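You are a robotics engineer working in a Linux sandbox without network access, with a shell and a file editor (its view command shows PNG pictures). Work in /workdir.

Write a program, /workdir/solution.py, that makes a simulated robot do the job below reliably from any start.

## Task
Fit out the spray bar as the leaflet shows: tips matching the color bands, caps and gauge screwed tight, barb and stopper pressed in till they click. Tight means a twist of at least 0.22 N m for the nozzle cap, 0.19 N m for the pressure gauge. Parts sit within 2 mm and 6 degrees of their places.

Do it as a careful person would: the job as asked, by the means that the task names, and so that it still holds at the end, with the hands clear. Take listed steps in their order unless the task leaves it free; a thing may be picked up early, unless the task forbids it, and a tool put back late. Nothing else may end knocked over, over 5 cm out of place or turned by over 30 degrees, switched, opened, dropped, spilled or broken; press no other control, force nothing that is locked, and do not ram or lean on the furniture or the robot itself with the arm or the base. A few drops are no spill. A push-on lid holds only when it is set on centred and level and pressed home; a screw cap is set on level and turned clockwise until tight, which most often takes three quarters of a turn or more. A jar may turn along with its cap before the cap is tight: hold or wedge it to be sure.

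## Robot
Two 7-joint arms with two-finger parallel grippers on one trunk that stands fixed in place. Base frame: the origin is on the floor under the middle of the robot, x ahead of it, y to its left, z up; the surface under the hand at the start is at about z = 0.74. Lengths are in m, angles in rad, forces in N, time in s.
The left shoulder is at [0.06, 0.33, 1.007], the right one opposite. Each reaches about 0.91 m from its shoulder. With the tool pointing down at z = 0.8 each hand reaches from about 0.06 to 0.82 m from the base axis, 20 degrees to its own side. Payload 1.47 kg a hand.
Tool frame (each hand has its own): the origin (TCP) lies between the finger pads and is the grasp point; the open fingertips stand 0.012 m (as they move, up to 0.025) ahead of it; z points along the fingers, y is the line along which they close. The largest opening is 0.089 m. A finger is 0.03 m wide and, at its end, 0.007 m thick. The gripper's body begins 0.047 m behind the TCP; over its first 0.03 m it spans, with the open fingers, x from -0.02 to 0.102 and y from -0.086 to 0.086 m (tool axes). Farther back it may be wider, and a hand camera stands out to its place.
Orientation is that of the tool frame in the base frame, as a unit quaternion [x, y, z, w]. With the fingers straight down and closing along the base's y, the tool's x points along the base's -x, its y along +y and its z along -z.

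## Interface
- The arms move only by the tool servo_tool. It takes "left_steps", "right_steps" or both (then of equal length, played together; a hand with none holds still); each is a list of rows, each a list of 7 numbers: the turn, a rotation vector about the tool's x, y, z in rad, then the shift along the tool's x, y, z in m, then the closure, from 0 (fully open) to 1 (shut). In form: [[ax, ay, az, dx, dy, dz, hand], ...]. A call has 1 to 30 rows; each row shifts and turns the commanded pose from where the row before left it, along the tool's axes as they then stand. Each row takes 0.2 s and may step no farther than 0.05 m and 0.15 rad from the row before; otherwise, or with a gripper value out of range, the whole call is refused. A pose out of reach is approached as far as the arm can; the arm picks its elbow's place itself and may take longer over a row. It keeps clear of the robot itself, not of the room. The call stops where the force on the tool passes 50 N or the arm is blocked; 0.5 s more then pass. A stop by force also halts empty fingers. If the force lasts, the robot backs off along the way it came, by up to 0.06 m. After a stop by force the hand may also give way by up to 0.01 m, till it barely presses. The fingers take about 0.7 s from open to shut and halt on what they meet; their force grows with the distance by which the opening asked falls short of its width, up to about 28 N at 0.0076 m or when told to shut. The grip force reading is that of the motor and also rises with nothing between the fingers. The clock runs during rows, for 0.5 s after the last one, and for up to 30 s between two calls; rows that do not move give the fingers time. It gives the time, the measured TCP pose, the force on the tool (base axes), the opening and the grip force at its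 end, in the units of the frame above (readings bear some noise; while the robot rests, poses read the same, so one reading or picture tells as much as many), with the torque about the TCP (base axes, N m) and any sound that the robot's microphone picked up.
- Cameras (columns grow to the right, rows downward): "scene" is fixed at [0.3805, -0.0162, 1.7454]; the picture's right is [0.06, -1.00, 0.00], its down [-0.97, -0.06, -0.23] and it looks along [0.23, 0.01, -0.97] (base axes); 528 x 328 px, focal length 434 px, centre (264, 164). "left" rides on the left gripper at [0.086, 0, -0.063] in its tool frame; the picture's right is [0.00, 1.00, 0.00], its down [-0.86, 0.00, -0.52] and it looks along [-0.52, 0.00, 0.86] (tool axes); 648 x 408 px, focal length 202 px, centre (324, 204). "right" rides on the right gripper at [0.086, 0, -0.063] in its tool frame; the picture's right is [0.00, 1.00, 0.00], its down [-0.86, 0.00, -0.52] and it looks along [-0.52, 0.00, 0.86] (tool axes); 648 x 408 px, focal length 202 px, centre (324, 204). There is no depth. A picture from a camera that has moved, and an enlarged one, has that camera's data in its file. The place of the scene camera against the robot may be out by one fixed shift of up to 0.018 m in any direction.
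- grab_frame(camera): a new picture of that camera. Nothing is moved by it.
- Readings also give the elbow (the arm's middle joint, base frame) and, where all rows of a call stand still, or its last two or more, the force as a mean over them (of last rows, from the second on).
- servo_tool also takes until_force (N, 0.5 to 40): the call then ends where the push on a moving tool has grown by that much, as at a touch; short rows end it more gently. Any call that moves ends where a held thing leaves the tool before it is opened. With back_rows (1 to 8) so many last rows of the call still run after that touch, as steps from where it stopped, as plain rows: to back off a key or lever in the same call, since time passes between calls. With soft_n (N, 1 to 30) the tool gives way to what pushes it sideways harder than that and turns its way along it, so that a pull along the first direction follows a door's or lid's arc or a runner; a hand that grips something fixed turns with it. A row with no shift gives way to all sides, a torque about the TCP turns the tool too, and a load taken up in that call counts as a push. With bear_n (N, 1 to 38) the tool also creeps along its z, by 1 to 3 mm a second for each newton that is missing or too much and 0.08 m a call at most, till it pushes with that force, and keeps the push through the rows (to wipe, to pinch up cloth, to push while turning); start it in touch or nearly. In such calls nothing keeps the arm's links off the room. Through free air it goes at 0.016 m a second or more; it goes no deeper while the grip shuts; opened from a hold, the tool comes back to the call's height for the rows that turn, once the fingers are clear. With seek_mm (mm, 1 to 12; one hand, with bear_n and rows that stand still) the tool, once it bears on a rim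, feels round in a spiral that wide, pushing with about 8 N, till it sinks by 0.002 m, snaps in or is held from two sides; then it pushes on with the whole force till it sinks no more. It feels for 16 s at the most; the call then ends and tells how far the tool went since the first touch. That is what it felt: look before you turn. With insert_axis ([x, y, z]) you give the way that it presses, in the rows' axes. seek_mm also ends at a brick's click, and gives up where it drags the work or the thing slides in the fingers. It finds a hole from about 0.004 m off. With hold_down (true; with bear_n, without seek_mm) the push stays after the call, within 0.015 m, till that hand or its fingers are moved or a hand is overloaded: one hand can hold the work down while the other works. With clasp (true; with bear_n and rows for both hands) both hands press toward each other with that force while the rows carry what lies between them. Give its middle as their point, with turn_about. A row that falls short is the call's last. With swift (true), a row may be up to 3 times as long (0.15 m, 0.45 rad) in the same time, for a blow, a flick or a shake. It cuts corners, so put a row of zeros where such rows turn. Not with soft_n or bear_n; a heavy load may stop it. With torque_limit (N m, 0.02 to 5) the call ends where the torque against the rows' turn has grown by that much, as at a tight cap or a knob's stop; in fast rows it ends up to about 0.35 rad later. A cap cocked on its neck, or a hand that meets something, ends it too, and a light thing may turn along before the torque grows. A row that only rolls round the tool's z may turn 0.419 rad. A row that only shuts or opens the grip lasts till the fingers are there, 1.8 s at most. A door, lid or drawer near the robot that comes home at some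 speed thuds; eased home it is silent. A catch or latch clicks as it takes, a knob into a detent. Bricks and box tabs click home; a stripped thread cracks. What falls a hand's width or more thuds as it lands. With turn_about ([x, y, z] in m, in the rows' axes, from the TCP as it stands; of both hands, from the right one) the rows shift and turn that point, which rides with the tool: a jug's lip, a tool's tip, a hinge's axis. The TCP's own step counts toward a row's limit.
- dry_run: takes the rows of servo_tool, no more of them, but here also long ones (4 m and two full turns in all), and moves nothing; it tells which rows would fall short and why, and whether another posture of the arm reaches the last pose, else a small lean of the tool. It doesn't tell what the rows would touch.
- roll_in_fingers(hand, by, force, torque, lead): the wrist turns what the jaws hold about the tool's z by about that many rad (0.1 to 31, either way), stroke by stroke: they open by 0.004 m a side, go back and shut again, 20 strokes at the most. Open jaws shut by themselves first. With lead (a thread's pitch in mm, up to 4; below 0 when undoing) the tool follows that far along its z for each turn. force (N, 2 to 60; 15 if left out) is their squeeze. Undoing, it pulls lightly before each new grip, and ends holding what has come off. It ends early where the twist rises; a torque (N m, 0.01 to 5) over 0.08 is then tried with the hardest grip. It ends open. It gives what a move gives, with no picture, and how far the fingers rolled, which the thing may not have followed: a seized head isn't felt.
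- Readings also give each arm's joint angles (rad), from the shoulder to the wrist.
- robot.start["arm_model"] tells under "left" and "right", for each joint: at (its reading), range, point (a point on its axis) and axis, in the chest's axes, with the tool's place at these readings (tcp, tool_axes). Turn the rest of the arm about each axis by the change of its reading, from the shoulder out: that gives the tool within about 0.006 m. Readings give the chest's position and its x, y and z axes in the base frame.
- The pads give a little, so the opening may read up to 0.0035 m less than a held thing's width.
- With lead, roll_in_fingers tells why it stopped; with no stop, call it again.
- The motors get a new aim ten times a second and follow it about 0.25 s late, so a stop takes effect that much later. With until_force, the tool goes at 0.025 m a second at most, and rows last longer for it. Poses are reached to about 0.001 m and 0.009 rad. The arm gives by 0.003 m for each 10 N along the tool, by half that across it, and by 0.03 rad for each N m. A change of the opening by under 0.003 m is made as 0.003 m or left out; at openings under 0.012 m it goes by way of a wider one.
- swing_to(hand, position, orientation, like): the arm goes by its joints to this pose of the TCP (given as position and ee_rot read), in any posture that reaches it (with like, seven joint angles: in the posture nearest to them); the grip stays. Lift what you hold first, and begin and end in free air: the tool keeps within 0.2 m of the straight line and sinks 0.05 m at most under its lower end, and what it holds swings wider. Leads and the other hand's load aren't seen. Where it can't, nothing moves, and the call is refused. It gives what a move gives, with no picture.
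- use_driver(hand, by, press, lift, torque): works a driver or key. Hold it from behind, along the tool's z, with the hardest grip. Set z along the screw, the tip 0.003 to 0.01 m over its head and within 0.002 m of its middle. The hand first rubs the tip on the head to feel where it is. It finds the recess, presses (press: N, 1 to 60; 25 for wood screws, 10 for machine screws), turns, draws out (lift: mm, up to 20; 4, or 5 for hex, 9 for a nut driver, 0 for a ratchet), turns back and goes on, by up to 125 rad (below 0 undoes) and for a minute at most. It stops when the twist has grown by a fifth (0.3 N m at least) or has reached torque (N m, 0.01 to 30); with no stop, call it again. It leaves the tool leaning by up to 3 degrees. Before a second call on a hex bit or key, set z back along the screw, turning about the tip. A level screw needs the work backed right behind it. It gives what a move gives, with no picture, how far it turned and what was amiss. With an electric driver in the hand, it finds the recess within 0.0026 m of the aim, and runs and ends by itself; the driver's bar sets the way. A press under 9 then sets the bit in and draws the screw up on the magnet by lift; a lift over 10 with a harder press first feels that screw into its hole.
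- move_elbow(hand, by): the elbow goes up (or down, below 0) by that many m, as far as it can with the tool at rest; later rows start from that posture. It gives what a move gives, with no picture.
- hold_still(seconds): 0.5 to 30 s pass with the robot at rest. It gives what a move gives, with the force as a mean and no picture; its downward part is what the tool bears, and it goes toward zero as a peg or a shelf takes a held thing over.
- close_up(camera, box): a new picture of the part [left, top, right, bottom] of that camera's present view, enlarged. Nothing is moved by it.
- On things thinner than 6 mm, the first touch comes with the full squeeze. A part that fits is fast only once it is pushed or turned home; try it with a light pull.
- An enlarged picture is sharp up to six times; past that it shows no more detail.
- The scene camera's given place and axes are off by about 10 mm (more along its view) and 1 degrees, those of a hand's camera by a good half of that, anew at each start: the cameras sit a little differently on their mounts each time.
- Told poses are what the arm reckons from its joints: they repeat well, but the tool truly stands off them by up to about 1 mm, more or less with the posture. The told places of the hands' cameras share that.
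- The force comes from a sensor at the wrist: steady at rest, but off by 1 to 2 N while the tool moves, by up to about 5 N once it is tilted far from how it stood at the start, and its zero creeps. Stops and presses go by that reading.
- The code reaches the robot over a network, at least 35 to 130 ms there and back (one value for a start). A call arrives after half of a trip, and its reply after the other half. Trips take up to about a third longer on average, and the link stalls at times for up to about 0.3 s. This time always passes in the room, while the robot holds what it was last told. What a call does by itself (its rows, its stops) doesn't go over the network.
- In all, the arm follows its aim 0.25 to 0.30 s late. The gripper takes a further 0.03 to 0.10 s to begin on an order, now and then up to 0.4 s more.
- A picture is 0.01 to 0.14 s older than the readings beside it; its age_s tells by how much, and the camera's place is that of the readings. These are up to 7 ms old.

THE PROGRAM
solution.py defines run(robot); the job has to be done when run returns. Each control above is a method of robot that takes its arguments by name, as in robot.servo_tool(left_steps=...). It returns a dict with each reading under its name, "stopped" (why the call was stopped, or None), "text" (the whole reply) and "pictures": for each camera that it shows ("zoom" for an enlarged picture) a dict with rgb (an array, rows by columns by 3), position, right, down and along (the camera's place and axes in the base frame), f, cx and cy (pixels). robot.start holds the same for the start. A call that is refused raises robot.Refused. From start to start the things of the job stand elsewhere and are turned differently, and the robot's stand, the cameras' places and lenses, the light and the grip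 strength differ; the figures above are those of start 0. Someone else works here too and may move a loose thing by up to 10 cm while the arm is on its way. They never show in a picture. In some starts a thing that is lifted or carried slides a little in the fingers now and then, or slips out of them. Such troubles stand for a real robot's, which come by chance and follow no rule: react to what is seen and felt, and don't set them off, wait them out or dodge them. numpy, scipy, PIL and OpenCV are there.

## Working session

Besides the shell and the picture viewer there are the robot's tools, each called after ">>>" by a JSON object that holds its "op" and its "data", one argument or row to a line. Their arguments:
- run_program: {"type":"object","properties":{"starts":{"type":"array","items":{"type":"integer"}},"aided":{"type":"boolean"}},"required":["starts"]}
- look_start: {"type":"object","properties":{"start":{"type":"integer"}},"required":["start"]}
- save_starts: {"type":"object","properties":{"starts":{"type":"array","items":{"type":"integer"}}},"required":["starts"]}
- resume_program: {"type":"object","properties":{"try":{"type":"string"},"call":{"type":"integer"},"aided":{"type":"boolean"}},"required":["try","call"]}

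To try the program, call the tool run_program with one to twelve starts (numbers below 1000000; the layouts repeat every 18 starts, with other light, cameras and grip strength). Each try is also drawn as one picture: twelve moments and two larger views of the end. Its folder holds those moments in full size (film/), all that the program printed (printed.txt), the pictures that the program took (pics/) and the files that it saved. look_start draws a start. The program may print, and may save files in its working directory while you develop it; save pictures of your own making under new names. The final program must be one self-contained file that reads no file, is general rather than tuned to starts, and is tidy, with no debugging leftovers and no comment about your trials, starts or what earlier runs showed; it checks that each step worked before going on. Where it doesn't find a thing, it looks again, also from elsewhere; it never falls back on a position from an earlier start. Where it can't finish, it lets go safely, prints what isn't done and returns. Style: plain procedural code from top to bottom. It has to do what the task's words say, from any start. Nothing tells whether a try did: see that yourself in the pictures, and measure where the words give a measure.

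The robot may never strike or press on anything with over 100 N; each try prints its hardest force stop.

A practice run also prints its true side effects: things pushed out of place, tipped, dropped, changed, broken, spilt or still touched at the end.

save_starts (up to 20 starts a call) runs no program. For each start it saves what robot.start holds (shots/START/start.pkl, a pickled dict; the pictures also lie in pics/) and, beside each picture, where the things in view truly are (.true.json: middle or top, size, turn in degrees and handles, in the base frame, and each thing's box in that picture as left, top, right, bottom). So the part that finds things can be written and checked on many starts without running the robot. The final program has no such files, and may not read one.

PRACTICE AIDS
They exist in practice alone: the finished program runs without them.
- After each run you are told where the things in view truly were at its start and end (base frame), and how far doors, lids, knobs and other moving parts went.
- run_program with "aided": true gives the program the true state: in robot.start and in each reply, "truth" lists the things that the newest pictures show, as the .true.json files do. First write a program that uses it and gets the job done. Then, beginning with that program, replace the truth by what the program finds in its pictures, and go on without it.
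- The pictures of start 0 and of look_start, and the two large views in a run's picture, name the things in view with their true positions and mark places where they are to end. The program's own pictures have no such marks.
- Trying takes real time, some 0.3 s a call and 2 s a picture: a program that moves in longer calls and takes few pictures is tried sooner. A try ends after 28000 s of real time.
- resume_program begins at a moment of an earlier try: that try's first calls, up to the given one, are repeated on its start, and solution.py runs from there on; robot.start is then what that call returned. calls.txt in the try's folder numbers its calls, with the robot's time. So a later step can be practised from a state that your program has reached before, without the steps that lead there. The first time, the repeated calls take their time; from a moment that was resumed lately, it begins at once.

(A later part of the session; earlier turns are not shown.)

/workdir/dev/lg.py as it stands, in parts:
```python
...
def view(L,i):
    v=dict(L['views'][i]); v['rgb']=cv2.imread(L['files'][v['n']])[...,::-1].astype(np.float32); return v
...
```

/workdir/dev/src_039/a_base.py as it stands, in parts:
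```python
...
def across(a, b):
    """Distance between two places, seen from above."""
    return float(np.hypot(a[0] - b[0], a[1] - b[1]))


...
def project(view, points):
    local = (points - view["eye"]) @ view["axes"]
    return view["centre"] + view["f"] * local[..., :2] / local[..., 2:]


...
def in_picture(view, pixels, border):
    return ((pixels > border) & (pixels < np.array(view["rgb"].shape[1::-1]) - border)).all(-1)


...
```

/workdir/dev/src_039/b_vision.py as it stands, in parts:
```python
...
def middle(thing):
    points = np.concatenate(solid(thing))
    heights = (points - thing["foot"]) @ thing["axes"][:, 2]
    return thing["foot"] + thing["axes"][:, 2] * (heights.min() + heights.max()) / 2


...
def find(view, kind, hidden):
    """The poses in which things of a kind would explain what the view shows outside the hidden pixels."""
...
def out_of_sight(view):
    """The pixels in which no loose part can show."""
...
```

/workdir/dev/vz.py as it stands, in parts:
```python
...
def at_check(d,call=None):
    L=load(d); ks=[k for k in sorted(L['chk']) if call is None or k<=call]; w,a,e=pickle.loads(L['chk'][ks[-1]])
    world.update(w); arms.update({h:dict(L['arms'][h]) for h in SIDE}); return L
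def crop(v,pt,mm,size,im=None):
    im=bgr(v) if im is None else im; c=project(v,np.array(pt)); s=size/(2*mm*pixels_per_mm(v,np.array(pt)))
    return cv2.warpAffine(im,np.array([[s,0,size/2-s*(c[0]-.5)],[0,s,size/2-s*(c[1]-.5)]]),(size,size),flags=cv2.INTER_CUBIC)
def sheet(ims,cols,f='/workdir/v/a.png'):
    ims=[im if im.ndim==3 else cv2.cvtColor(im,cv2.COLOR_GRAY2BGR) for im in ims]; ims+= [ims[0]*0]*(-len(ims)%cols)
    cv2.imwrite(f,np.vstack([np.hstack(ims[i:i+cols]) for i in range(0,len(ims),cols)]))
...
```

>>> {"op": "run_program", "data": {
  "starts": [88,89,90,91,92,93,94,95,96,97,98,99]
}}

```text
start 88: the program ran to its end; ended at 1605 s after 1091 calls; force stops 0; side effects: none; picture: runs/039_start88/film.png
truly, at the start (base frame, m): tip strainer middle [0.525, 0.132, 0.753], turned -14.0 degrees; tip gasket middle [0.64, 0.22, 0.757], turned -90.0 degrees; green spray tip middle [0.623, -0.326, 0.75], turned -102.0 degrees; tip strainer middle [0.685, 0.309, 0.753], turned 158.0 degrees; tip gasket middle [0.64, 0.17, 0.757], turned -90.0 degrees; yellow spray tip middle [0.77, 0.18, 0.75], turned 150.0 degrees; tip strainer middle [0.436, 0.134, 0.753], turned 77.0 degrees; tip gasket middle [0.64, 0.12, 0.757], turned -90.0 degrees; blue spray tip middle [0.676, -0.127, 0.75], turned 174.0 degrees; tip strainer middle [0.715, -0.055, 0.753], turned 5.0 degrees; tip gasket middle [0.64, 0.07, 0.757], turned -90.0 degrees; red spray tip middle [0.697, 0.063, 0.75], turned -134.0 degrees; nozzle cap middle [0.633, -0.04, 0.749], turned -170.0 degrees; nozzle cap middle [0.607, -0.112, 0.749], turned -162.0 degrees; nozzle cap middle [0.504, -0.173, 0.749], turned -135.0 degrees; nozzle cap middle [0.57, -0.179, 0.749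], turned -67.0 degrees
truly, at the end (base frame, m): tip strainer middle [0.75, -0.16, 0.8], turned -46.0 degrees; tip gasket middle [0.75, -0.01, 0.815], turned -111.0 degrees; green spray tip middle [0.75, -0.01, 0.827], turned -123.0 degrees; tip strainer middle [0.75, -0.01, 0.799], turned 120.0 degrees; tip gasket middle [0.75, -0.085, 0.815], turned -104.0 degrees; yellow spray tip middle [0.75, -0.085, 0.827], turned 74.0 degrees; tip strainer middle [0.75, -0.085, 0.8], turned 48.0 degrees; tip gasket middle [0.75, -0.16, 0.815], turned -117.0 degrees; blue spray tip middle [0.75, -0.16, 0.827], turned 163.0 degrees; tip gasket middle [0.75, -0.235, 0.815], turned -115.0 degrees; red spray tip middle [0.75, -0.235, 0.827], turned -137.0 degrees; nozzle cap middle [0.75, -0.01, 0.816], turned 177.0 degrees; nozzle cap middle [0.75, -0.085, 0.816], turned -163.0 degrees; nozzle cap middle [0.75, -0.16, 0.816], turned -57.0 degrees; nozzle cap middle [0.75, -0.235, 0.816], turned -17.0 degrees; hose barb middle [0.75, 0.135, 0.817], turned 153.0 degrees
1527 1032 the stopper does not go into its port [0.8, -0.3, 0.8]
All parts are fitted.

start 89: the program ran to its end; ended at 1675 s after 1112 calls; force stops 0; side effects: none; picture: runs/039_start89/film.png
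truly, at the start (base frame, m): tip strainer middle [0.557, -0.009, 0.753], turned -10.0 degrees; tip gasket middle [0.59, 0.32, 0.757], turned -90.0 degrees; green spray tip middle [0.547, -0.054, 0.75], turned 44.0 degrees; tip strainer middle [0.505, -0.052, 0.753], turned 80.0 degrees; tip gasket middle [0.59, 0.27, 0.757], turned -90.0 degrees; yellow spray tip middle [0.57, -0.108, 0.75], turned -5.0 degrees; tip strainer middle [0.524, 0.407, 0.753], turned 84.0 degrees; tip gasket middle [0.59, 0.22, 0.757], turned -90.0 degrees; blue spray tip middle [0.452, 0.082, 0.75], turned 88.0 degrees; tip strainer middle [0.467, 0.378, 0.753], turned -153.0 degrees; tip gasket middle [0.59, 0.17, 0.757], turned -90.0 degrees; red spray tip middle [0.397, -0.014, 0.75], turned -142.0 degrees; nozzle cap middle [0.751, 0.23, 0.749], turned -100.0 degrees; nozzle cap middle [0.671, 0.364, 0.749], turned -16.0 degrees; nozzle cap middle [0.635, 0.08, 0.749], turned -99.0 degrees; nozzle cap middle [0.493, -0.111, 0.749], turned -6.0 degrees
truly, at the end (base frame, m): tip strainer middle [0.7, -0.06, 0.799], turned -17.0 degrees; tip gasket middle [0.7, 0.09, 0.815], turned -51.0 degrees; green spray tip middle [0.7, 0.09, 0.827], turned 82.0 degrees; tip strainer middle [0.7, -0.135, 0.799], turned 130.0 degrees; tip gasket middle [0.7, 0.015, 0.815], turned -112.0 degrees; yellow spray tip middle [0.7, 0.015, 0.827], turned 43.0 degrees; tip strainer middle [0.7, 0.09, 0.8], turned 143.0 degrees; tip gasket middle [0.7, -0.06, 0.815], turned -125.0 degrees; blue spray tip middle [0.7, -0.06, 0.827], turned 23.0 degrees; tip strainer middle [0.7, 0.015, 0.8], turned 177.0 degrees; tip gasket middle [0.7, -0.135, 0.815], turned -109.0 degrees; red spray tip middle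 [0.7, -0.135, 0.827], turned -75.0 degrees; nozzle cap middle [0.7, 0.09, 0.816], turned -38.0 degrees; nozzle cap middle [0.7, -0.06, 0.816], turned -132.0 degrees; nozzle cap middle [0.7, -0.135, 0.816], turned -98.0 degrees; hose barb middle [0.7, 0.235, 0.817], turned -141.0 degrees
 913 634 the left arm stopped on its way: stopped in row 5 (left hand): the held t
1387 921 the right arm stopped on its way: stopped in row 6 (right hand): the held
All parts are fitted.

start 90: the program ran to its end; ended at 1575 s after 1101 calls; force stops 1, the hardest at 50 N; side effects: none; picture: runs/039_start90/film.png
truly, at the start (base frame, m): tip strainer middle [0.646, 0.282, 0.753], turned 162.0 degrees; tip gasket middle [0.59, 0.32, 0.757], turned -90.0 degrees; green spray tip middle [0.619, 0.116, 0.75], turned -31.0 degrees; tip strainer middle [0.475, 0.124, 0.753], turned 178.0 degrees; tip gasket middle [0.59, 0.27, 0.757], turned -90.0 degrees; yellow spray tip middle [0.655, -0.155, 0.75], turned -9.0 degrees; tip strainer middle [0.589, -0.012, 0.753], turned 110.0 degrees; tip gasket middle [0.59, 0.22, 0.757], turned -90.0 degrees; blue spray tip middle [0.609, -0.277, 0.75], turned -86.0 degrees; tip strainer middle [0.393, 0.159, 0.753], turned 21.0 degrees; tip gasket middle [0.59, 0.17, 0.757], turned -90.0 degrees; red spray tip middle [0.551, 0.058, 0.75], turned 166.0 degrees; nozzle cap middle [0.575, -0.066, 0.749], turned -137.0 degrees; nozzle cap middle [0.66, 0.033, 0.749], turned -124.0 degrees; nozzle cap middle [0.74, -0.181, 0.749], turned -105.0 degrees; nozzle cap middle [0.414, -0.31, 0.749], turned 156.0 degrees
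truly, at the end (base frame, m): tip strainer middle [0.7, 0.09, 0.8], turned 142.0 degrees; tip gasket middle [0.7, 0.091, 0.815], turned -53.0 degrees; green spray tip middle [0.7, 0.09, 0.827], turned -43.0 degrees; tip strainer middle [0.7, -0.06, 0.8], turned 142.0 degrees; tip gasket middle [0.7, 0.015, 0.815], turned -110.0 degrees; yellow spray tip middle [0.7, 0.015, 0.827], turned 10.0 degrees; tip strainer middle [0.7, -0.135, 0.8], turned 98.0 degrees; tip gasket middle [0.7, -0.06, 0.815], turned -122.0 degrees; blue spray tip middle [0.7, -0.06, 0.827], turned -118.0 degrees; tip strainer middle [0.7, 0.015, 0.8], turned -2.0 degrees; tip gasket middle [0.701, -0.135, 0.815], turned -112.0 degrees; red spray tip middle [0.7, -0.135, 0.827], turned 144.0 degrees; nozzle cap middle [0.7, 0.015, 0.816], turned -138.0 degrees; nozzle cap middle [0.7, 0.09, 0.816], turned -94.0 degrees; nozzle cap middle [0.7, -0.135, 0.816], turned -85.0 degrees; nozzle cap middle [0.7, -0.06, 0.816], turned -172.0 degrees
 950 704 the cap is not where it was seen [0.5, 0.0, 0.8]
1310 921 the left hand met something on its way down [0.5, 0.0, 0.8]
All parts are fitted.

start 91: the program ran to its end; ended at 634 s after 434 calls; force stops 0; side effects: none; picture: runs/039_start91/film.png
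truly, at the start (base frame, m): tip strainer middle [0.46, 0.206, 0.753], turned -135.0 degrees; tip gasket middle [0.59, 0.27, 0.757], turned -90.0 degrees; green spray tip middle [0.668, -0.299, 0.75], turned 133.0 degrees; tip strainer middle [0.455, 0.393, 0.753], turned -94.0 degrees; tip gasket middle [0.59, 0.22, 0.757], turned -90.0 degrees; yellow spray tip middle [0.596, -0.002, 0.75], turned -78.0 degrees; tip strainer middle [0.443, 0.025, 0.753], turned -95.0 degrees; tip gasket middle [0.587, 0.145, 0.748], turned -94.0 degrees; blue spray tip middle [0.485, 0.022, 0.75], turned 100.0 degrees; tip strainer middle [0.603, -0.179, 0.753], turned 138.0 degrees; tip gasket middle [0.59, 0.12, 0.757], turned -90.0 degrees; red spray tip middle [0.627, -0.284, 0.75], turned -70.0 degrees; nozzle cap middle [0.735, -0.22, 0.749], turned -162.0 degrees; nozzle cap middle [0.67, 0.281, 0.749], turned 33.0 degrees; nozzle cap middle [0.38, -0.194, 0.749], turned -102.0 degrees; nozzle cap middle [0.47, -0.055, 0.749], turned -165.0 degrees
truly, at the end (base frame, m): tip strainer middle [0.461, 0.248, 0.753], turned -140.0 degrees; tip gasket middle [0.59, 0.27, 0.757], turned -90.0 degrees; green spray tip middle [0.668, -0.299, 0.75], turned 133.0 degrees; tip strainer middle [0.7, 0.04, 0.8], turned -10.0 degrees; tip gasket middle [0.59, 0.22, 0.757], turned -90.0 degrees; yellow spray tip middle [0.596, -0.002, 0.75], turned -78.0 degrees; tip strainer middle [0.7, -0.035, 0.8], turned -176.0 degrees; tip gasket middle [0.587, 0.145, 0.748], turned -94.0 degrees; blue spray tip middle [0.485, 0.022, 0.75], turned 100.0 degrees; tip strainer middle [0.7, -0.11, 0.8], turned -173.0 degrees; tip gasket middle [0.59, 0.12, 0.757], turned -90.0 degrees; red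 spray tip middle [0.627, -0.284, 0.75], turned -70.0 degrees; nozzle cap middle [0.735, -0.22, 0.749], turned -162.0 degrees; nozzle cap middle [0.67, 0.281, 0.749], turned 33.0 degrees; nozzle cap middle [0.38, -0.194, 0.749], turned -102.0 degrees; nozzle cap middle [0.47, -0.055, 0.749], turned -165.0 degrees
 145 102 the strainer is not where it was seen [0.4, 0.2, 0.8]
 340 238 the left arm stopped on its way: stopped in row 4 (left hand): the held t
No strainer was found within reach.
Not fitted: strainer, gasket, gasket, gasket, gasket, green tip, yellow tip, blue tip, red tip, cap, cap, cap, cap, gauge, barb, stopper

start 92: the program ran to its end; ended at 1517 s after 1018 calls; force stops 0; side effects: none; picture: runs/039_start92/film.png
truly, at the start (base frame, m): tip strainer middle [0.428, -0.003, 0.753], turned -140.0 degrees; tip gasket middle [0.64, 0.22, 0.757], turned -90.0 degrees; green spray tip middle [0.595, -0.093, 0.75], turned 56.0 degrees; tip strainer middle [0.603, 0.133, 0.753], turned -91.0 degrees; tip gasket middle [0.64, 0.17, 0.757], turned -90.0 degrees; yellow spray tip middle [0.609, 0.343, 0.75], turned 11.0 degrees; tip strainer middle [0.498, 0.175, 0.753], turned -131.0 degrees; tip gasket middle [0.64, 0.12, 0.757], turned -90.0 degrees; blue spray tip middle [0.607, -0.015, 0.75], turned -178.0 degrees; tip strainer middle [0.769, 0.184, 0.753], turned 23.0 degrees; tip gasket middle [0.64, 0.07, 0.757], turned -90.0 degrees; red spray tip middle [0.646, -0.075, 0.75], turned 79.0 degrees; nozzle cap middle [0.519, -0.2, 0.749], turned -18.0 degrees; nozzle cap middle [0.689, -0.276, 0.749], turned -79.0 degrees; nozzle cap middle [0.617, -0.227, 0.749], turned -43.0 degrees; nozzle cap middle [0.48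, -0.388, 0.749], turned 149.0 degrees
truly, at the end (base frame, m): tip strainer middle [0.75, -0.235, 0.8], turned 116.0 degrees; green spray tip middle [0.75, -0.01, 0.827], turned 56.0 degrees; tip strainer middle [0.75, -0.16, 0.8], turned -109.0 degrees; yellow spray tip middle [0.75, -0.085, 0.827], turned -20.0 degrees; tip strainer middle [0.75, -0.085, 0.8], turned -161.0 degrees; blue spray tip middle [0.75, -0.16, 0.827], turned 160.0 degrees; tip strainer middle [0.75, -0.01, 0.8], turned -72.0 degrees; red spray tip middle [0.75, -0.235, 0.827], turned 68.0 degrees; nozzle cap middle [0.75, -0.01, 0.816], turned 3.0 degrees; nozzle cap middle [0.75, -0.16, 0.816], turned -70.0 degrees; nozzle cap middle [0.75, -0.085, 0.816], turned -4.0 degrees; nozzle cap middle [0.75, -0.235, 0.816], turned 55.0 degrees; hose barb middle [0.75, 0.135, 0.817], turned -113.0 degrees; flush stopper middle [0.75, -0.3, 0.804], turned -140.0 degrees; pressure gauge middle [0.75, 0.065, 0.812], turned -96.0 degrees
All parts are fitted.

start 93: the program ran to its end; ended at 1384 s after 961 calls; force stops 0; side effects: none; picture: runs/039_start93/film.png
truly, at the start (base frame, m): tip strainer middle [0.44, 0.059, 0.753], turned 179.0 degrees; tip gasket middle [0.59, 0.12, 0.757], turned -90.0 degrees; green spray tip middle [0.635, -0.416, 0.75], turned -43.0 degrees; tip strainer middle [0.58, -0.141, 0.753], turned 83.0 degrees; tip gasket middle [0.595, 0.087, 0.748], turned -89.0 degrees; yellow spray tip middle [0.37, -0.054, 0.75], turned 148.0 degrees; tip strainer middle [0.649, -0.216, 0.753], turned 147.0 degrees; tip gasket middle [0.59, 0.02, 0.757], turned -90.0 degrees; blue spray tip middle [0.662, -0.124, 0.75], turned 64.0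 degrees; tip strainer middle [0.437, -0.361, 0.753], turned -60.0 degrees; tip gasket middle [0.591, -0.043, 0.753], turned -102.0 degrees; red spray tip middle [0.449, -0.178, 0.75], turned 133.0 degrees; nozzle cap middle [0.732, 0.137, 0.749], turned 24.0 degrees; nozzle cap middle [0.657, -0.363, 0.749], turned -63.0 degrees; nozzle cap middle [0.678, -0.519, 0.749], turned -93.0 degrees; nozzle cap middle [0.519, -0.175, 0.749], turned -166.0 degrees
truly, at the end (base frame, m): tip strainer middle [0.7, -0.11, 0.8], turned 93.0 degrees; tip gasket middle [0.701, -0.11, 0.815], turned -111.0 degrees; green spray tip middle [0.7, -0.11, 0.827], turned -17.0 degrees; tip strainer middle [0.7, -0.185, 0.8], turned 119.0 degrees; tip gasket middle [0.7, -0.185, 0.815], turned -149.0 degrees; yellow spray tip middle [0.7, -0.185, 0.827], turned -133.0 degrees; tip strainer middle [0.7, -0.26, 0.799], turned 149.0 degrees; tip gasket middle [0.7, -0.26, 0.815], turned -111.0 degrees; blue spray tip middle [0.7, -0.26, 0.827], turned 59.0 degrees; tip strainer middle [0.7, -0.335, 0.8], turned 171.0 degrees; red spray tip middle [0.7, -0.335, 0.827], turned -137.0 degrees; nozzle cap middle [0.7, -0.11, 0.816], turned 12.0 degrees; nozzle cap middle [0.7, -0.26, 0.816], turned -58.0 degrees; nozzle cap middle [0.7, -0.335, 0.816], turned -75.0 degrees; nozzle cap middle [0.7, -0.185, 0.816], turned -98.0 degrees; hose barb middle [0.7, 0.035, 0.817], turned 136.0 degrees
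All parts are fitted.

start 94: the program ran to its end; ended at 1529 s after 1036 calls; force stops 0; side effects: none; picture: runs/039_start94/film.png
truly, at the start (base frame, m): tip strainer middle [0.728, 0.3, 0.753], turned 90.0 degrees; tip gasket middle [0.64, 0.27, 0.757], turned -90.0 degrees; green spray tip middle [0.699, 0.12, 0.75], turned 131.0 degrees; tip strainer middle [0.696, -0.008, 0.753], turned 94.0 degrees; tip gasket middle [0.64, 0.22, 0.757], turned -90.0 degrees; yellow spray tip middle [0.696, 0.226, 0.75], turned -102.0 degrees; tip strainer middle [0.423, 0.302, 0.753], turned 77.0 degrees; tip gasket middle [0.64, 0.17, 0.757], turned -90.0 degrees; blue spray tip middle [0.658, -0.095, 0.75], turned -37.0 degrees; tip strainer middle [0.575, 0.044, 0.753], turned 90.0 degrees; tip gasket middle [0.64, 0.12, 0.757], turned -90.0 degrees; red spray tip middle [0.677, 0.059, 0.75], turned 92.0 degrees; nozzle cap middle [0.429, 0.053, 0.749], turned -101.0 degrees; nozzle cap middle [0.516, 0.005, 0.749], turned 83.0 degrees; nozzle cap middle [0.49, -0.313, 0.749], turned -86.0 degrees; nozzle cap middle [0.605, -0.082, 0.749], turned 45.0 degrees
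truly, at the end (base frame, m): tip strainer middle [0.75, -0.035, 0.8], turned 69.0 degrees; green spray tip middle [0.75, 0.04, 0.827], turned 109.0 degrees; tip strainer middle [0.75, -0.185, 0.8], turned 66.0 degrees; yellow spray tip middle [0.75, -0.035, 0.827], turned -123.0 degrees; tip strainer middle [0.75, 0.04, 0.8], turned 42.0 degrees; blue spray tip middle [0.75, -0.11, 0.827], turned -40.0 degrees; tip strainer middle [0.75, -0.11, 0.799], turned 73.0 degrees; red spray tip middle [0.75, -0.185, 0.827], turned 71.0 degrees; nozzle cap middle [0.75, 0.04, 0.816], turned -63.0 degrees; nozzle cap middle [0.75, -0.035, 0.816], turned 32.0 degrees; nozzle cap middle [0.75, -0.185, 0.816], turned 23.0 degrees; nozzle cap middle [0.75, -0.11, 0.816], turned 41.0 degrees; hose barb middle [0.75, 0.185, 0.817], turned -92.0 degrees; flush stopper middle [0.75, -0.25, 0.804], turned -170.0 degrees; pressure gauge middle [0.75, 0.115, 0.812], turned -53.0 degrees
 630 454 the jaws did not shut on the blue tip [0.7, -0.1, 0.8]
All parts are fitted.

start 95: the program ran to its end; ended at 1537 s after 1057 calls; force stops 0; side effects: none; picture: runs/039_start95/film.png
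truly, at the start (base frame, m): tip strainer middle [0.668, 0.366, 0.753], turned 147.0 degrees; tip gasket middle [0.59, 0.27, 0.757], turned -90.0 degrees; green spray tip middle [0.582, -0.401, 0.75], turned -69.0 degrees; tip strainer middle [0.728, 0.152, 0.753], turned 110.0 degrees; tip gasket middle [0.596, 0.235, 0.748], turned -94.0 degrees; yellow spray tip middle [0.415, 0.085, 0.75], turned 106.0 degrees; tip strainer middle [0.441, 0.013, 0.753], turned -180.0 degrees; tip gasket middle [0.587, 0.153, 0.748], turned -91.0 degrees; blue spray tip middle [0.628, 0.048, 0.75], turned 49.0 degrees; tip strainer middle [0.49, -0.215, 0.753], turned 66.0 degrees; tip gasket middle [0.59, 0.12, 0.757], turned -90.0 degrees; red spray tip middle [0.557, -0.076, 0.75], turned -49.0 degrees; nozzle cap middle [0.574, -0.023, 0.749], turned -113.0 degrees; nozzle cap middle [0.704, -0.312, 0.749], turned -140.0 degrees; nozzle cap middle [0.497, -0.111, 0.749], turned 109.0 degrees; nozzle cap middle [0.502, -0.05, 0.749], turned 109.0 degrees
truly, at the end (base frame, m): tip strainer middle [0.7, 0.04, 0.799], turned 121.0 degrees; tip gasket middle [0.7, 0.04, 0.815], turned -113.0 degrees; green spray tip middle [0.7, 0.04, 0.827], turned -93.0 degrees; tip gasket middle [0.7, -0.035, 0.815], turned -125.0 degrees; yellow spray tip middle [0.7, -0.035, 0.827], turned 125.0 degrees; tip strainer middle [0.7, -0.035, 0.8], turned 113.0 degrees; tip gasket middle [0.7, -0.185, 0.815], turned -166.0 degrees; blue spray tip middle [0.7, -0.11, 0.827], turned 38.0 degrees; tip strainer middle [0.7, -0.11, 0.799], turned 88.0 degrees; tip gasket middle [0.7, -0.11, 0.815], turned -111.0 degrees; red spray tip middle [0.7, -0.185, 0.827], turned -113.0 degrees;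 nozzle cap middle [0.7, -0.035, 0.816], turned -112.0 degrees; nozzle cap middle [0.7, -0.185, 0.816], turned -52.0 degrees; nozzle cap middle [0.7, -0.11, 0.816], turned 127.0 degrees; nozzle cap middle [0.7, 0.04, 0.816], turned 166.0 degrees; hose barb middle [0.7, 0.185, 0.817], turned -168.0 degrees
 251 173 the jaws did not shut on the strainer [0.7, 0.2, 0.8]
All parts are fitted.

start 96: the program ran to its end; ended at 1603 s after 1079 calls; force stops 0; side effects: none; picture: runs/039_start96/film.png
truly, at the start (base frame, m): tip strainer middle [0.523, 0.065, 0.753], turned 131.0 degrees; tip gasket middle [0.589, 0.333, 0.753], turned -102.0 degrees; green spray tip middle [0.631, -0.056, 0.75], turned -106.0 degrees; tip strainer middle [0.554, 0.308, 0.753], turned -178.0 degrees; tip gasket middle [0.595, 0.285, 0.748], turned -95.0 degrees; yellow spray tip middle [0.612, -0.127, 0.75], turned 89.0 degrees; tip strainer middle [0.523, 0.112, 0.753], turned 152.0 degrees; tip gasket middle [0.591, 0.237, 0.748], turned -78.0 degrees; blue spray tip middle [0.444, 0.042, 0.75], turned 9.0 degrees; tip strainer middle [0.416, 0.283, 0.753], turned 115.0 degrees; tip gasket middle [0.59, 0.17, 0.757], turned -90.0 degrees; red spray tip middle [0.568, 0.06, 0.75], turned 177.0 degrees; nozzle cap middle [0.75, 0.246, 0.749], turned 131.0 degrees; nozzle cap middle [0.446, 0.204, 0.749], turned -132.0 degrees; nozzle cap middle [0.553, -0.011, 0.749], turned 100.0 degrees; nozzle cap middle [0.456, -0.379, 0.749], turned -47.0 degrees
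truly, at the end (base frame, m): tip strainer middle [0.7, -0.135, 0.8], turned 112.0 degrees; tip gasket middle [0.699, 0.09, 0.815], turned 141.0 degrees; green spray tip middle [0.7, 0.09, 0.827], turned -107.0 degrees; tip strainer middle [0.7, 0.09, 0.8], turned -125.0 degrees; tip gasket middle [0.7, 0.015, 0.815], turned 164.0 degrees; yellow spray tip middle [0.7, 0.015, 0.827], turned 106.0 degrees; tip strainer middle [0.7, -0.06, 0.8], turned 126.0 degrees; tip gasket middle [0.7, -0.06, 0.815], turned 172.0 degrees; blue spray tip middle [0.7, -0.06, 0.827], turned 39.0 degrees; tip strainer middle [0.7, 0.015, 0.8], turned 80.0 degrees; tip gasket middle [0.7, -0.135, 0.815], turned -111.0 degrees; red spray tip middle [0.7, -0.135, 0.827], turned 156.0 degrees; nozzle cap middle [0.7, 0.09, 0.816], turned 111.0 degrees; nozzle cap middle [0.7, 0.015, 0.816], turned -152.0 degrees; nozzle cap middle [0.7, -0.06, 0.816], turned 91.0 degrees; nozzle cap middle [0.7, -0.135, 0.816], turned -28.0 degrees
1317 889 not in its port: barb
All parts are fitted.

start 97: the program ran to its end; ended at 1391 s after 980 calls; force stops 0; side effects: none; picture: runs/039_start97/film.png
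truly, at the start (base frame, m): tip strainer middle [0.381, 0.036, 0.753], turned 125.0 degrees; tip gasket middle [0.596, 0.333, 0.753], turned -75.0 degrees; green spray tip middle [0.46, -0.103, 0.75], turned -15.0 degrees; tip strainer middle [0.586, 0.395, 0.753], turned 31.0 degrees; tip gasket middle [0.59, 0.27, 0.757], turned -90.0 degrees; yellow spray tip middle [0.562, 0.107, 0.75], turned 58.0 degrees; tip strainer middle [0.369, -0.012, 0.753], turned -134.0 degrees; tip gasket middle [0.59, 0.22, 0.757], turned -90.0 degrees; blue spray tip middle [0.608, 0.091, 0.75], turned 65.0 degrees; tip strainer middle [0.45, 0.37, 0.753], turned -83.0 degrees; tip gasket middle [0.59, 0.17, 0.757], turned -90.0 degrees; red spray tip middle [0.589, -0.046, 0.75], turned 106.0 degrees; nozzle cap middle [0.666, 0.249, 0.749], turned -136.0 degrees; nozzle cap middle [0.531, -0.004, 0.749], turned -172.0 degrees; nozzle cap middle [0.626, -0.291, 0.749], turned -164.0 degrees; nozzle cap middle [0.648, -0.024, 0.749], turned -46.0 degrees
truly, at the end (base frame, m): tip strainer middle [0.7, -0.06, 0.8], turned 167.0 degrees; tip gasket middle [0.7, 0.09, 0.815], turned -178.0 degrees; green spray tip middle [0.7, 0.09, 0.827], turned 15.0 degrees; tip strainer middle [0.7, 0.09, 0.8], turned 62.0 degrees; tip gasket middle [0.701, 0.015, 0.815], turned -112.0 degrees; yellow spray tip middle [0.7, 0.015, 0.827], turned 97.0 degrees; tip strainer middle [0.7, -0.135, 0.8], turned -63.0 degrees; tip gasket middle [0.7, -0.06, 0.815], turned -123.0 degrees; blue spray tip middle [0.7, -0.06, 0.827], turned 53.0 degrees; tip strainer middle [0.7, 0.015, 0.8], turned -110.0 degrees; tip gasket middle [0.701, -0.135, 0.815], turned -111.0 degrees; red spray tip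 middle [0.7, -0.135, 0.827], turned 106.0 degrees; nozzle cap middle [0.7, 0.09, 0.816], turned -147.0 degrees; nozzle cap middle [0.7, 0.015, 0.816], turned -163.0 degrees; nozzle cap middle [0.7, -0.135, 0.816], turned -116.0 degrees; nozzle cap middle [0.7, -0.06, 0.816], turned -77.0 degrees
All parts are fitted.

start 98: the program ran to its end; ended at 1589 s after 1092 calls; force stops 0; side effects: none; picture: runs/039_start98/film.png
truly, at the start (base frame, m): tip strainer middle [0.47, 0.239, 0.753], turned 96.0 degrees; tip gasket middle [0.64, 0.27, 0.757], turned -90.0 degrees; green spray tip middle [0.472, 0.113, 0.75], turned 144.0 degrees; tip strainer middle [0.665, -0.031, 0.753], turned -53.0 degrees; tip gasket middle [0.64, 0.22, 0.757], turned -90.0 degrees; yellow spray tip middle [0.512, 0.059, 0.75], turned -19.0 degrees; tip strainer middle [0.797, -0.01, 0.753], turned 180.0 degrees; tip gasket middle [0.64, 0.17, 0.757], turned -90.0 degrees; blue spray tip middle [0.621, -0.093, 0.75], turned 109.0 degrees; tip strainer middle [0.705, -0.128, 0.753], turned -31.0 degrees; tip gasket middle [0.64, 0.12, 0.757], turned -90.0 degrees; red spray tip middle [0.385, 0.096, 0.75], turned 26.0 degrees; nozzle cap middle [0.689, 0.04, 0.749], turned -127.0 degrees; nozzle cap middle [0.716, -0.019, 0.749], turned 95.0 degrees; nozzle cap middle [0.644, -0.265, 0.749], turned -51.0 degrees; nozzle cap middle [0.627, 0.028, 0.749], turned -59.0 degrees
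truly, at the end (base frame, m): tip strainer middle [0.75, 0.04, 0.8], turned 75.0 degrees; green spray tip middle [0.75, 0.04, 0.827], turned 123.0 degrees; tip strainer middle [0.75, -0.185, 0.8], turned 111.0 degrees; tip gasket middle [0.75, -0.035, 0.815], turned -111.0 degrees; yellow spray tip middle [0.75, -0.035, 0.827], turned -41.0 degrees; tip strainer middle [0.75, -0.11, 0.8], turned 178.0 degrees; blue spray tip middle [0.75, -0.11, 0.827], turned 107.0 degrees; red spray tip middle [0.75, -0.185, 0.827], turned 36.0 degrees; nozzle cap middle [0.75, 0.04, 0.816], turned -129.0 degrees; nozzle cap middle [0.75, -0.185, 0.816], turned 105.0 degrees; nozzle cap middle [0.75, -0.11, 0.816], turned -41.0 degrees; nozzle cap middle [0.75, -0.035, 0.816], turned -69.0 degrees; hose barb middle [0.75, 0.185, 0.817], turned 135.0 degrees; flush stopper middle [0.75, -0.25, 0.804], turned -171.0 degrees; pressure gauge middle [0.75, 0.115, 0.812], turned 125.0 degrees
 126 98 the strainer is not where it was seen [0.6, -0.1, 0.8]
All parts are fitted.

start 99: the program ran to its end; ended at 1384 s after 954 calls; force stops 0; side effects: none; picture: runs/039_start99/film.png
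truly, at the start (base frame, m): tip strainer middle [0.546, -0.047, 0.753], turned 143.0 degrees; tip gasket middle [0.59, 0.27, 0.757], turned -90.0 degrees; green spray tip middle [0.619, -0.069, 0.75], turned 53.0 degrees; tip strainer middle [0.48, 0.1, 0.753], turned -104.0 degrees; tip gasket middle [0.59, 0.22, 0.757], turned -90.0 degrees; yellow spray tip middle [0.536, 0.361, 0.75], turned -79.0 degrees; tip strainer middle [0.627, -0.206, 0.753], turned 100.0 degrees; tip gasket middle [0.588, 0.157, 0.753], turned -78.0 degrees; blue spray tip middle [0.4, -0.357, 0.75], turned -108.0 degrees; tip strainer middle [0.624, 0.356, 0.753], turned -111.0 degrees; tip gasket middle [0.59, 0.12, 0.757], turned -90.0 degrees; red spray tip middle [0.431, -0.307, 0.75], turned 128.0 degrees; nozzle cap middle [0.793, 0.169, 0.749], turned -136.0 degrees; nozzle cap middle [0.418, 0.033, 0.749], turned -7.0 degrees; nozzle cap middle [0.754, -0.299, 0.749], turned -146.0 degrees; nozzle cap middle [0.431, -0.044, 0.749], turned 32.0 degrees
truly, at the end (base frame, m): tip strainer middle [0.7, -0.035, 0.8], turned 107.0 degrees; tip gasket middle [0.701, 0.04, 0.815], turned -114.0 degrees; green spray tip middle [0.7, 0.04, 0.827], turned 52.0 degrees; tip strainer middle [0.7, 0.04, 0.8], turned -127.0 degrees; tip gasket middle [0.7, -0.035, 0.815], turned -161.0 degrees; yellow spray tip middle [0.7, -0.035, 0.827], turned -30.0 degrees; tip strainer middle [0.7, -0.11, 0.8], turned 105.0 degrees; tip gasket middle [0.7, -0.185, 0.815], turned -153.0 degrees; blue spray tip middle [0.7, -0.11, 0.827], turned -84.0 degrees; tip strainer middle [0.7, -0.185, 0.8], turned -154.0 degrees; tip gasket middle [0.7, -0.11, 0.815], turned -134.0 degrees; red spray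 tip middle [0.7, -0.185, 0.827], turned 145.0 degrees; nozzle cap middle [0.7, 0.04, 0.816], turned -150.0 degrees; nozzle cap middle [0.7, -0.035, 0.816], turned -82.0 degrees; nozzle cap middle [0.7, -0.185, 0.816], turned -118.0 degrees; nozzle cap middle [0.7, -0.11, 0.816], turned 110.0 degrees
All parts are fitted.
```

```bash
cd /workdir; cat runs/039_start91/notes.txt | cut -c1-200 | sed -n 1,200p | grep -v "^ *[0-9]* [0-9]* \(port\|feed\|down\|shut\)" ; cat dev/vz.py
```

```text
  78 57 close [('strainer', 0.82)]
  78 57 PLAN strainer [455.2, 393.1] 0  left 1.18 [-110.0, 30.0, -20.0, 30.0] 21.5 0.0 1.0
  86 62 hover strainer [0.1, -0.4, 0.0] 0.78
 103 73 held strainer [0.5, 0.0] 0.95 slid [0.2, 0.0, -1.3] -0.39 0.99 18.5
 118 82 gate [-20.0, 29.7] [1.8, -0.4, -1.3, 2.2, -0.8, 0.6, 0.6]
 125 87 sits strainer [-0.5, -0.2, 2.3] 0.98
 141 97 close [('strainer', 0.78)]
 141 97 PLAN strainer [459.3, 205.9] 0  right 0.17 [50.0, 30.0, 20.0, 30.0] 21.5 0.0 1.0
 145 102 hover strainer [0.0, 0.0, 0.0] 0.0
 145 102 TROUBLE the strainer is not where it was seen [0.4, 0.2, 0.8]
 160 111 sits strainer [-1.6, 2.2, 0.3] 0.01
 220 149 close [('strainer', 0.78)]
 220 149 PLAN strainer [442.4, 24.4] 0  left 0.79 [40.0, 30.0, -30.0, 30.0] 21.5 0.0 1.0
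 228 154 hover strainer [0.4, 0.2, 0.0] 0.91
 241 164 held strainer [-0.6, 0.0] 0.97 slid [0.4, 0.0, -0.6] -3.04 0.99 18.8
 257 176 sits strainer [-0.2, 0.6, 2.9] 0.98
 272 186 close [('strainer', 0.87)]
 272 186 PLAN strainer [602.1, -179.1] 0  right 0.46 [-20.0, 30.0, 20.0, 30.0] 21.5 0.0 1.0
 277 191 hover strainer [0.2, -0.3, 0.0] 0.95
 290 202 held strainer [0.5, -0.1] 0.87 slid [-0.3, -0.1, -2.5] -0.92 0.95 18.8
 306 215 sits strainer [-0.2, -0.4, 0.8] 0.99
 321 225 close [('strainer', 0.59)]
 321 225 PLAN strainer [447.8, 302.9] 83 relay left 3.96 [-82.9, -33.0, -40.0, 50.0] 8.5 -20.0 1.0
 329 230 hover strainer [0.0, -0.2, 0.0] 0.77
 340 238 TROUBLE the left arm stopped on its way: stopped in row 4 (left hand): the held thing left the tool; the commanded pose is now the measured one [0.5, 0.3, 0.8]
 355 247 sits strainer [-0.8, -1.3, 0.1] 0.16
 405 283 close [('yellow tip', 0.76)]
 414 290 close [('yellow tip', 0.89)]
 414 290 TROUBLE none strainer None
 470 327 close [('yellow tip', 0.77)]
 478 334 close [('yellow tip', 0.89)]
 478 334 TROUBLE none strainer None
 542 374 close [('yellow tip', 0.77)]
 551 381 close [('yellow tip', 0.88)]
 551 381 TROUBLE none strainer None
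 619 422 close [('yellow tip', 0.77)]
 627 429 close [('yellow tip', 0.89)]
 627 429 TROUBLE none strainer None
import sys; sys.path.insert(0,'/workdir/dev')
from lg import *; from mont import mont
import time
for _f in ('a_base','b_vision'): exec(open('/workdir/dev/src/%s.py'%_f).read())
def draw(v,things,im=None,col=(0,255,255),txt=True):
    im=bgr(v) if im is None else im
    for t in things:
        P,n=outline_of(v,t)
        for p in project(v,P): cv2.circle(im,(int(p[0]*16-8),int(p[1]*16-8)),8,col,-1,cv2.LINE_AA,4)
        if txt and len(P):
            p=project(v,P).max(0); cv2.putText(im,'%s %.2f'%(t['kind'][:5],t.get('match',0)),(int(p[0])-20,int(p[1])+8),0,0.38,(255,255,255),1,cv2.LINE_AA)
    return im
def survey_views(d):
    L=load(d)
    for h in SIDE:
        arms[h]=dict(L['arms'][h]); 
        own=[view(L,i) for i,v in [(i,v) for i,v in enumerate(L['views']) if v['f']<400 and 'calibrate' not in v['stack']][:6] if v['hand']==h]
        arms[h]['table']=np.median(np.concatenate([chroma(v['rgb']).reshape(-1,2) for v in own]),0)
    return L,[view(L,i) for i,v in enumerate(L['views']) if v['f']<400 and 'calibrate' not in v['stack']][:7]
exec(open('/workdir/dev/src/c_plan.py').read())
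def setup(d):
    L,vs=survey_views(d); world['racks']=[]; world['at work']='left'
    world['leaflet']=find_leaflet(vs[:6]); world['racks']=find_racks(vs[:6]); world['bar'],world['ports']=find_ports(vs,*find_stands(vs[:6]))
    world['parts']=find_parts(vs)
    return L,vs
def short(p):
    if not p: return 'NONE'
    g=p['grip']
    return '%s c%.1f lean %d/%d/%d head %d/%d ahead %.0f low %.1f w %.0f cov %.2f str %d'%(p['hand'][0],p['cost'],*np.degrees([p['pick'][2],g['lean'],p['put'][2],p['pick'][1],p['put'][1]]).round(),g['ahead']*1e3,g['lowest']*1e3,g['width']*1e3,g['cover'],round(np.degrees(p['stroke'][0]-p['stroke'][1])))
def at_check(d,call=None):
    L=load(d); ks=[k for k in sorted(L['chk']) if call is None or k<=call]; w,a,e=pickle.loads(L['chk'][ks[-1]])
    world.update(w); arms.update({h:dict(L['arms'][h]) for h in SIDE}); return L
def crop(v,pt,mm,size,im=None):
    im=bgr(v) if im is None else im; c=project(v,np.array(pt)); s=size/(2*mm*pixels_per_mm(v,np.array(pt)))
    return cv2.warpAffine(im,np.array([[s,0,size/2-s*(c[0]-.5)],[0,s,size/2-s*(c[1]-.5)]]),(size,size),flags=cv2.INTER_CUBIC)
def sheet(ims,cols,f='/workdir/v/a.png'):
    ims=[im if im.ndim==3 else cv2.cvtColor(im,cv2.COLOR_GRAY2BGR) for im in ims]; ims+= [ims[0]*0]*(-len(ims)%cols)
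    cv2.imwrite(f,np.vstack([np.hstack(ims[i:i+cols]) for i in range(0,len(ims),cols)]))
def grey(a,lo,hi): return (np.clip((a-lo)/(hi-lo),0,1)*255).astype(np.uint8)
```

View /workdir/runs/039_start91/film.png

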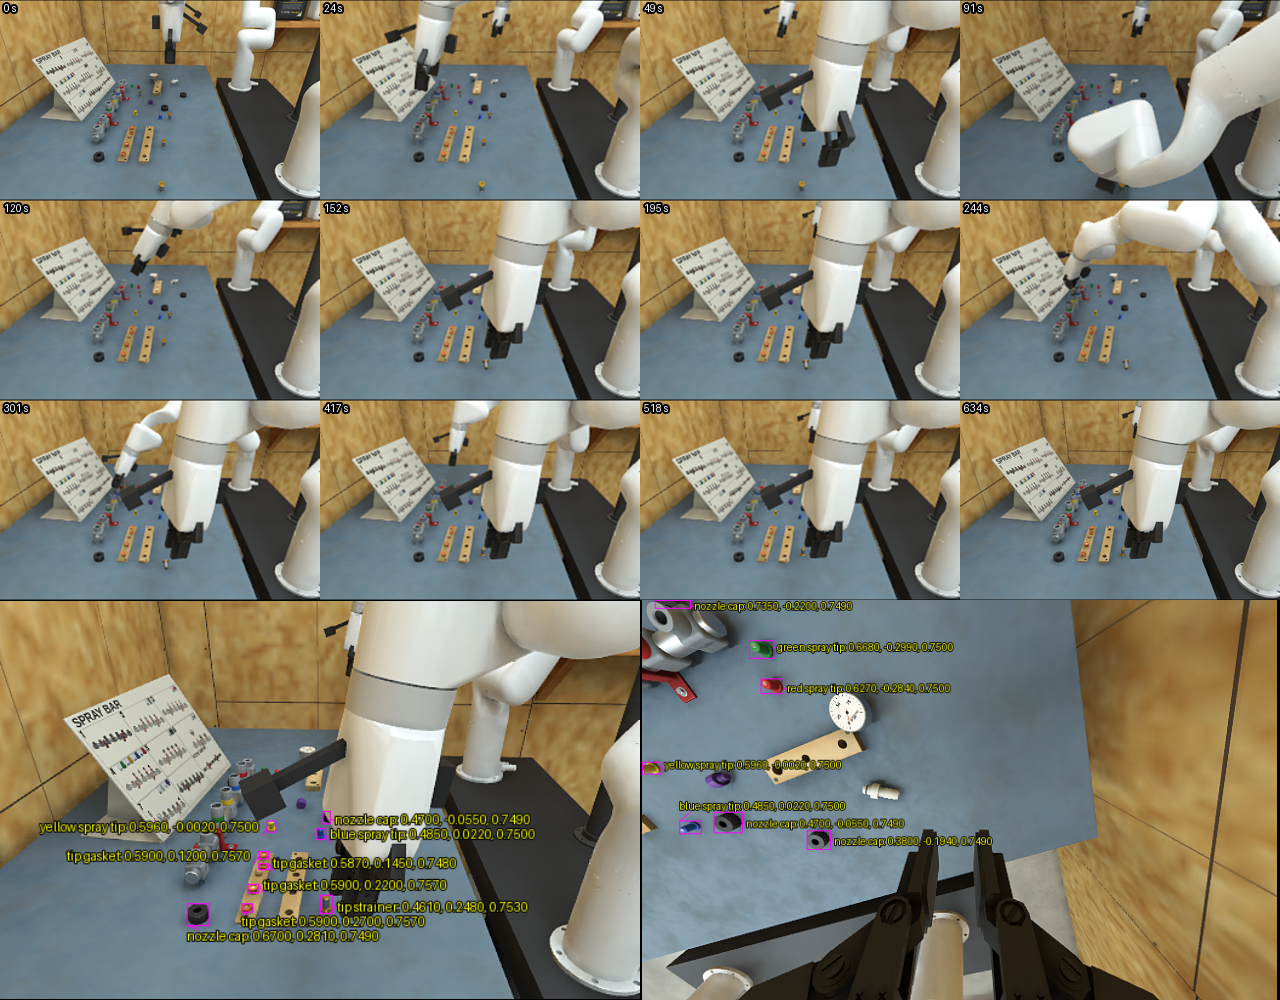

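```bash
cd /workdir; cat > /tmp/t.py <<'EOF'
exec(open('/workdir/dev/vz.py').read())
L=at_check('runs/039_start91')
idx=[i for i,v in enumerate(L['views']) if 270<=v['call']<=292 or 320<=v['call']<=335]
print([(i,L['views'][i]['call'],L['views'][i]['stack'][:3]) for i in idx])
ims=[]
for i in idx:
    v=view(L,i)
    p=np.array([0.461,0.248,0.753])
    if in_picture(v,project(v,p),5):
        ims.append(crop(v,p,30,300))
        t=time.time()
        for kind in ('strainer','yellow tip'):
            for th in find(v,kind,out_of_sight(v)):
                if across(middle(th),p)<0.03: print(i,kind,round(th['match'],2),th['rank'],np.round(middle(th),3),round(np.degrees(np.arccos(th['axes'][2,2]))))
sheet(ims,4)
EOF
python3 /tmp/t.py
```

```text
[(51, 273, ['view_of', 'look_down', 'survey']), (52, 277, ['view_of', 'look_down', 'survey']), (53, 280, ['view_of', 'look_down', 'look_closely']), (54, 283, ['view_of', 'look_down', 'look_closely']), (55, 287, ['view_of', 'look_down', 'look_closely']), (56, 290, ['view_of', 'look_down', 'look_closely']), (63, 320, ['view_of', 'look_down', 'survey']), (64, 324, ['view_of', 'look_down', 'look_closely']), (65, 327, ['view_of', 'look_down', 'look_closely']), (66, 331, ['view_of', 'look_down', 'look_closely']), (67, 334, ['view_of', 'look_down', 'look_closely'])]
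52 strainer 0.66 0 [0.461 0.232 0.753] 0
52 strainer 0.51 1 [0.465 0.25  0.748] 83
52 strainer 0.5 1 [0.456 0.251 0.748] 83
52 strainer 0.94 2 [0.461 0.248 0.753] 180
52 strainer 0.45 1 [0.465 0.271 0.748] 83
52 strainer 0.43 1 [0.468 0.269 0.748] 83
52 yellow tip 0.5 0 [0.46  0.248 0.75 ] 0
52 yellow tip 0.36 1 [0.46  0.246 0.748] 101
52 yellow tip 0.35 1 [0.46  0.24  0.748] 101
52 yellow tip 0.39 2 [0.461 0.243 0.75 ] 180/tmp/t.py:14: RuntimeWarning: invalid value encountered in arccos
  if across(middle(th),p)<0.03: print(i,kind,round(th['match'],2),th['rank'],np.round(middle(th),3),round(np.degrees(np.arccos(th['axes'][2,2]))))
Traceback (most recent call last):
  File "/tmp/t.py", line 14, in <module>
    if across(middle(th),p)<0.03: print(i,kind,round(th['match'],2),th['rank'],np.round(middle(th),3),round(np.degrees(np.arccos(th['axes'][2,2]))))
                                                                                                      ~~~~~^^^^^^^^^^^^^^^^^^^^^^^^^^^^^^^^^^^^^^^^
ValueError: cannot convert float NaN to integer
```

View /workdir/v/a.png

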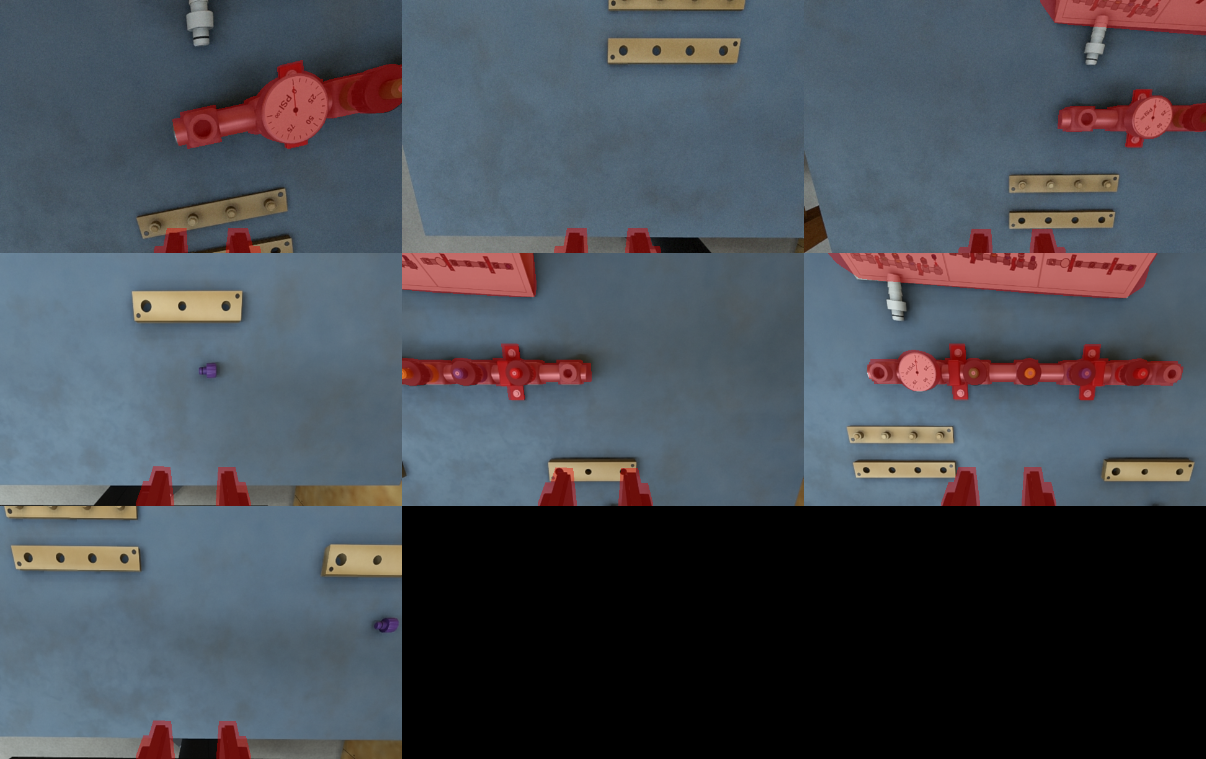

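```bash
cd /workdir; sed -i 's/np.arccos(th\[.axes.\]\[2,2\])/np.arccos(th["axes"][2,2].clip(-1,1))/' /tmp/t.py; python3 /tmp/t.py
```

```text
[(51, 273, ['view_of', 'look_down', 'survey']), (52, 277, ['view_of', 'look_down', 'survey']), (53, 280, ['view_of', 'look_down', 'look_closely']), (54, 283, ['view_of', 'look_down', 'look_closely']), (55, 287, ['view_of', 'look_down', 'look_closely']), (56, 290, ['view_of', 'look_down', 'look_closely']), (63, 320, ['view_of', 'look_down', 'survey']), (64, 324, ['view_of', 'look_down', 'look_closely']), (65, 327, ['view_of', 'look_down', 'look_closely']), (66, 331, ['view_of', 'look_down', 'look_closely']), (67, 334, ['view_of', 'look_down', 'look_closely'])]
52 strainer 0.66 0 [0.461 0.232 0.753] 0
52 strainer 0.51 1 [0.465 0.25  0.748] 83
52 strainer 0.5 1 [0.456 0.251 0.748] 83
52 strainer 0.94 2 [0.461 0.248 0.753] 180
52 strainer 0.45 1 [0.465 0.271 0.748] 83
52 strainer 0.43 1 [0.468 0.269 0.748] 83
52 yellow tip 0.5 0 [0.46  0.248 0.75 ] 0
52 yellow tip 0.36 1 [0.46  0.246 0.748] 101
52 yellow tip 0.35 1 [0.46  0.24  0.748] 101
52 yellow tip 0.39 2 [0.461 0.243 0.75 ] 180
52 yellow tip 0.58 0 [0.46  0.252 0.75 ] 0
52 yellow tip 0.63 1 [0.46  0.253 0.748] 101
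52 yellow tip 0.62 1 [0.461 0.253 0.748] 101
52 yellow tip 0.49 2 [0.461 0.263 0.75 ] 180
53 strainer 0.35 0 [0.457 0.243 0.753] 0
53 strainer 0.43 1 [0.459 0.262 0.748] 83
53 strainer 0.42 1 [0.473 0.252 0.748] 83
53 strainer 0.97 2 [0.46  0.248 0.753] 180
53 yellow tip 0.63 0 [0.461 0.25  0.75 ] 0
53 yellow tip 0.49 1 [0.46  0.249 0.748] 101
53 yellow tip 0.48 1 [0.46  0.249 0.748] 101
53 yellow tip 0.52 2 [0.458 0.245 0.75 ] 180
54 strainer 0.46 0 [0.459 0.247 0.753] 0
54 strainer 0.91 2 [0.46  0.248 0.753] 180
54 yellow tip 0.95 0 [0.46  0.248 0.75 ] 0
64 strainer 0.37 0 [0.459 0.252 0.753] 0
64 strainer 0.97 2 [0.461 0.247 0.753] 180
64 yellow tip 0.63 0 [0.461 0.245 0.75 ] 0
64 yellow tip 0.47 1 [0.459 0.246 0.748] 101
64 yellow tip 0.43 1 [0.462 0.247 0.748] 101
64 yellow tip 0.57 2 [0.459 0.251 0.75 ] 180
65 strainer 0.48 0 [0.459 0.248 0.753] 0
65 strainer 0.93 2 [0.46  0.247 0.753] 180
65 yellow tip 0.98 0 [0.46  0.247 0.75 ] 0
```

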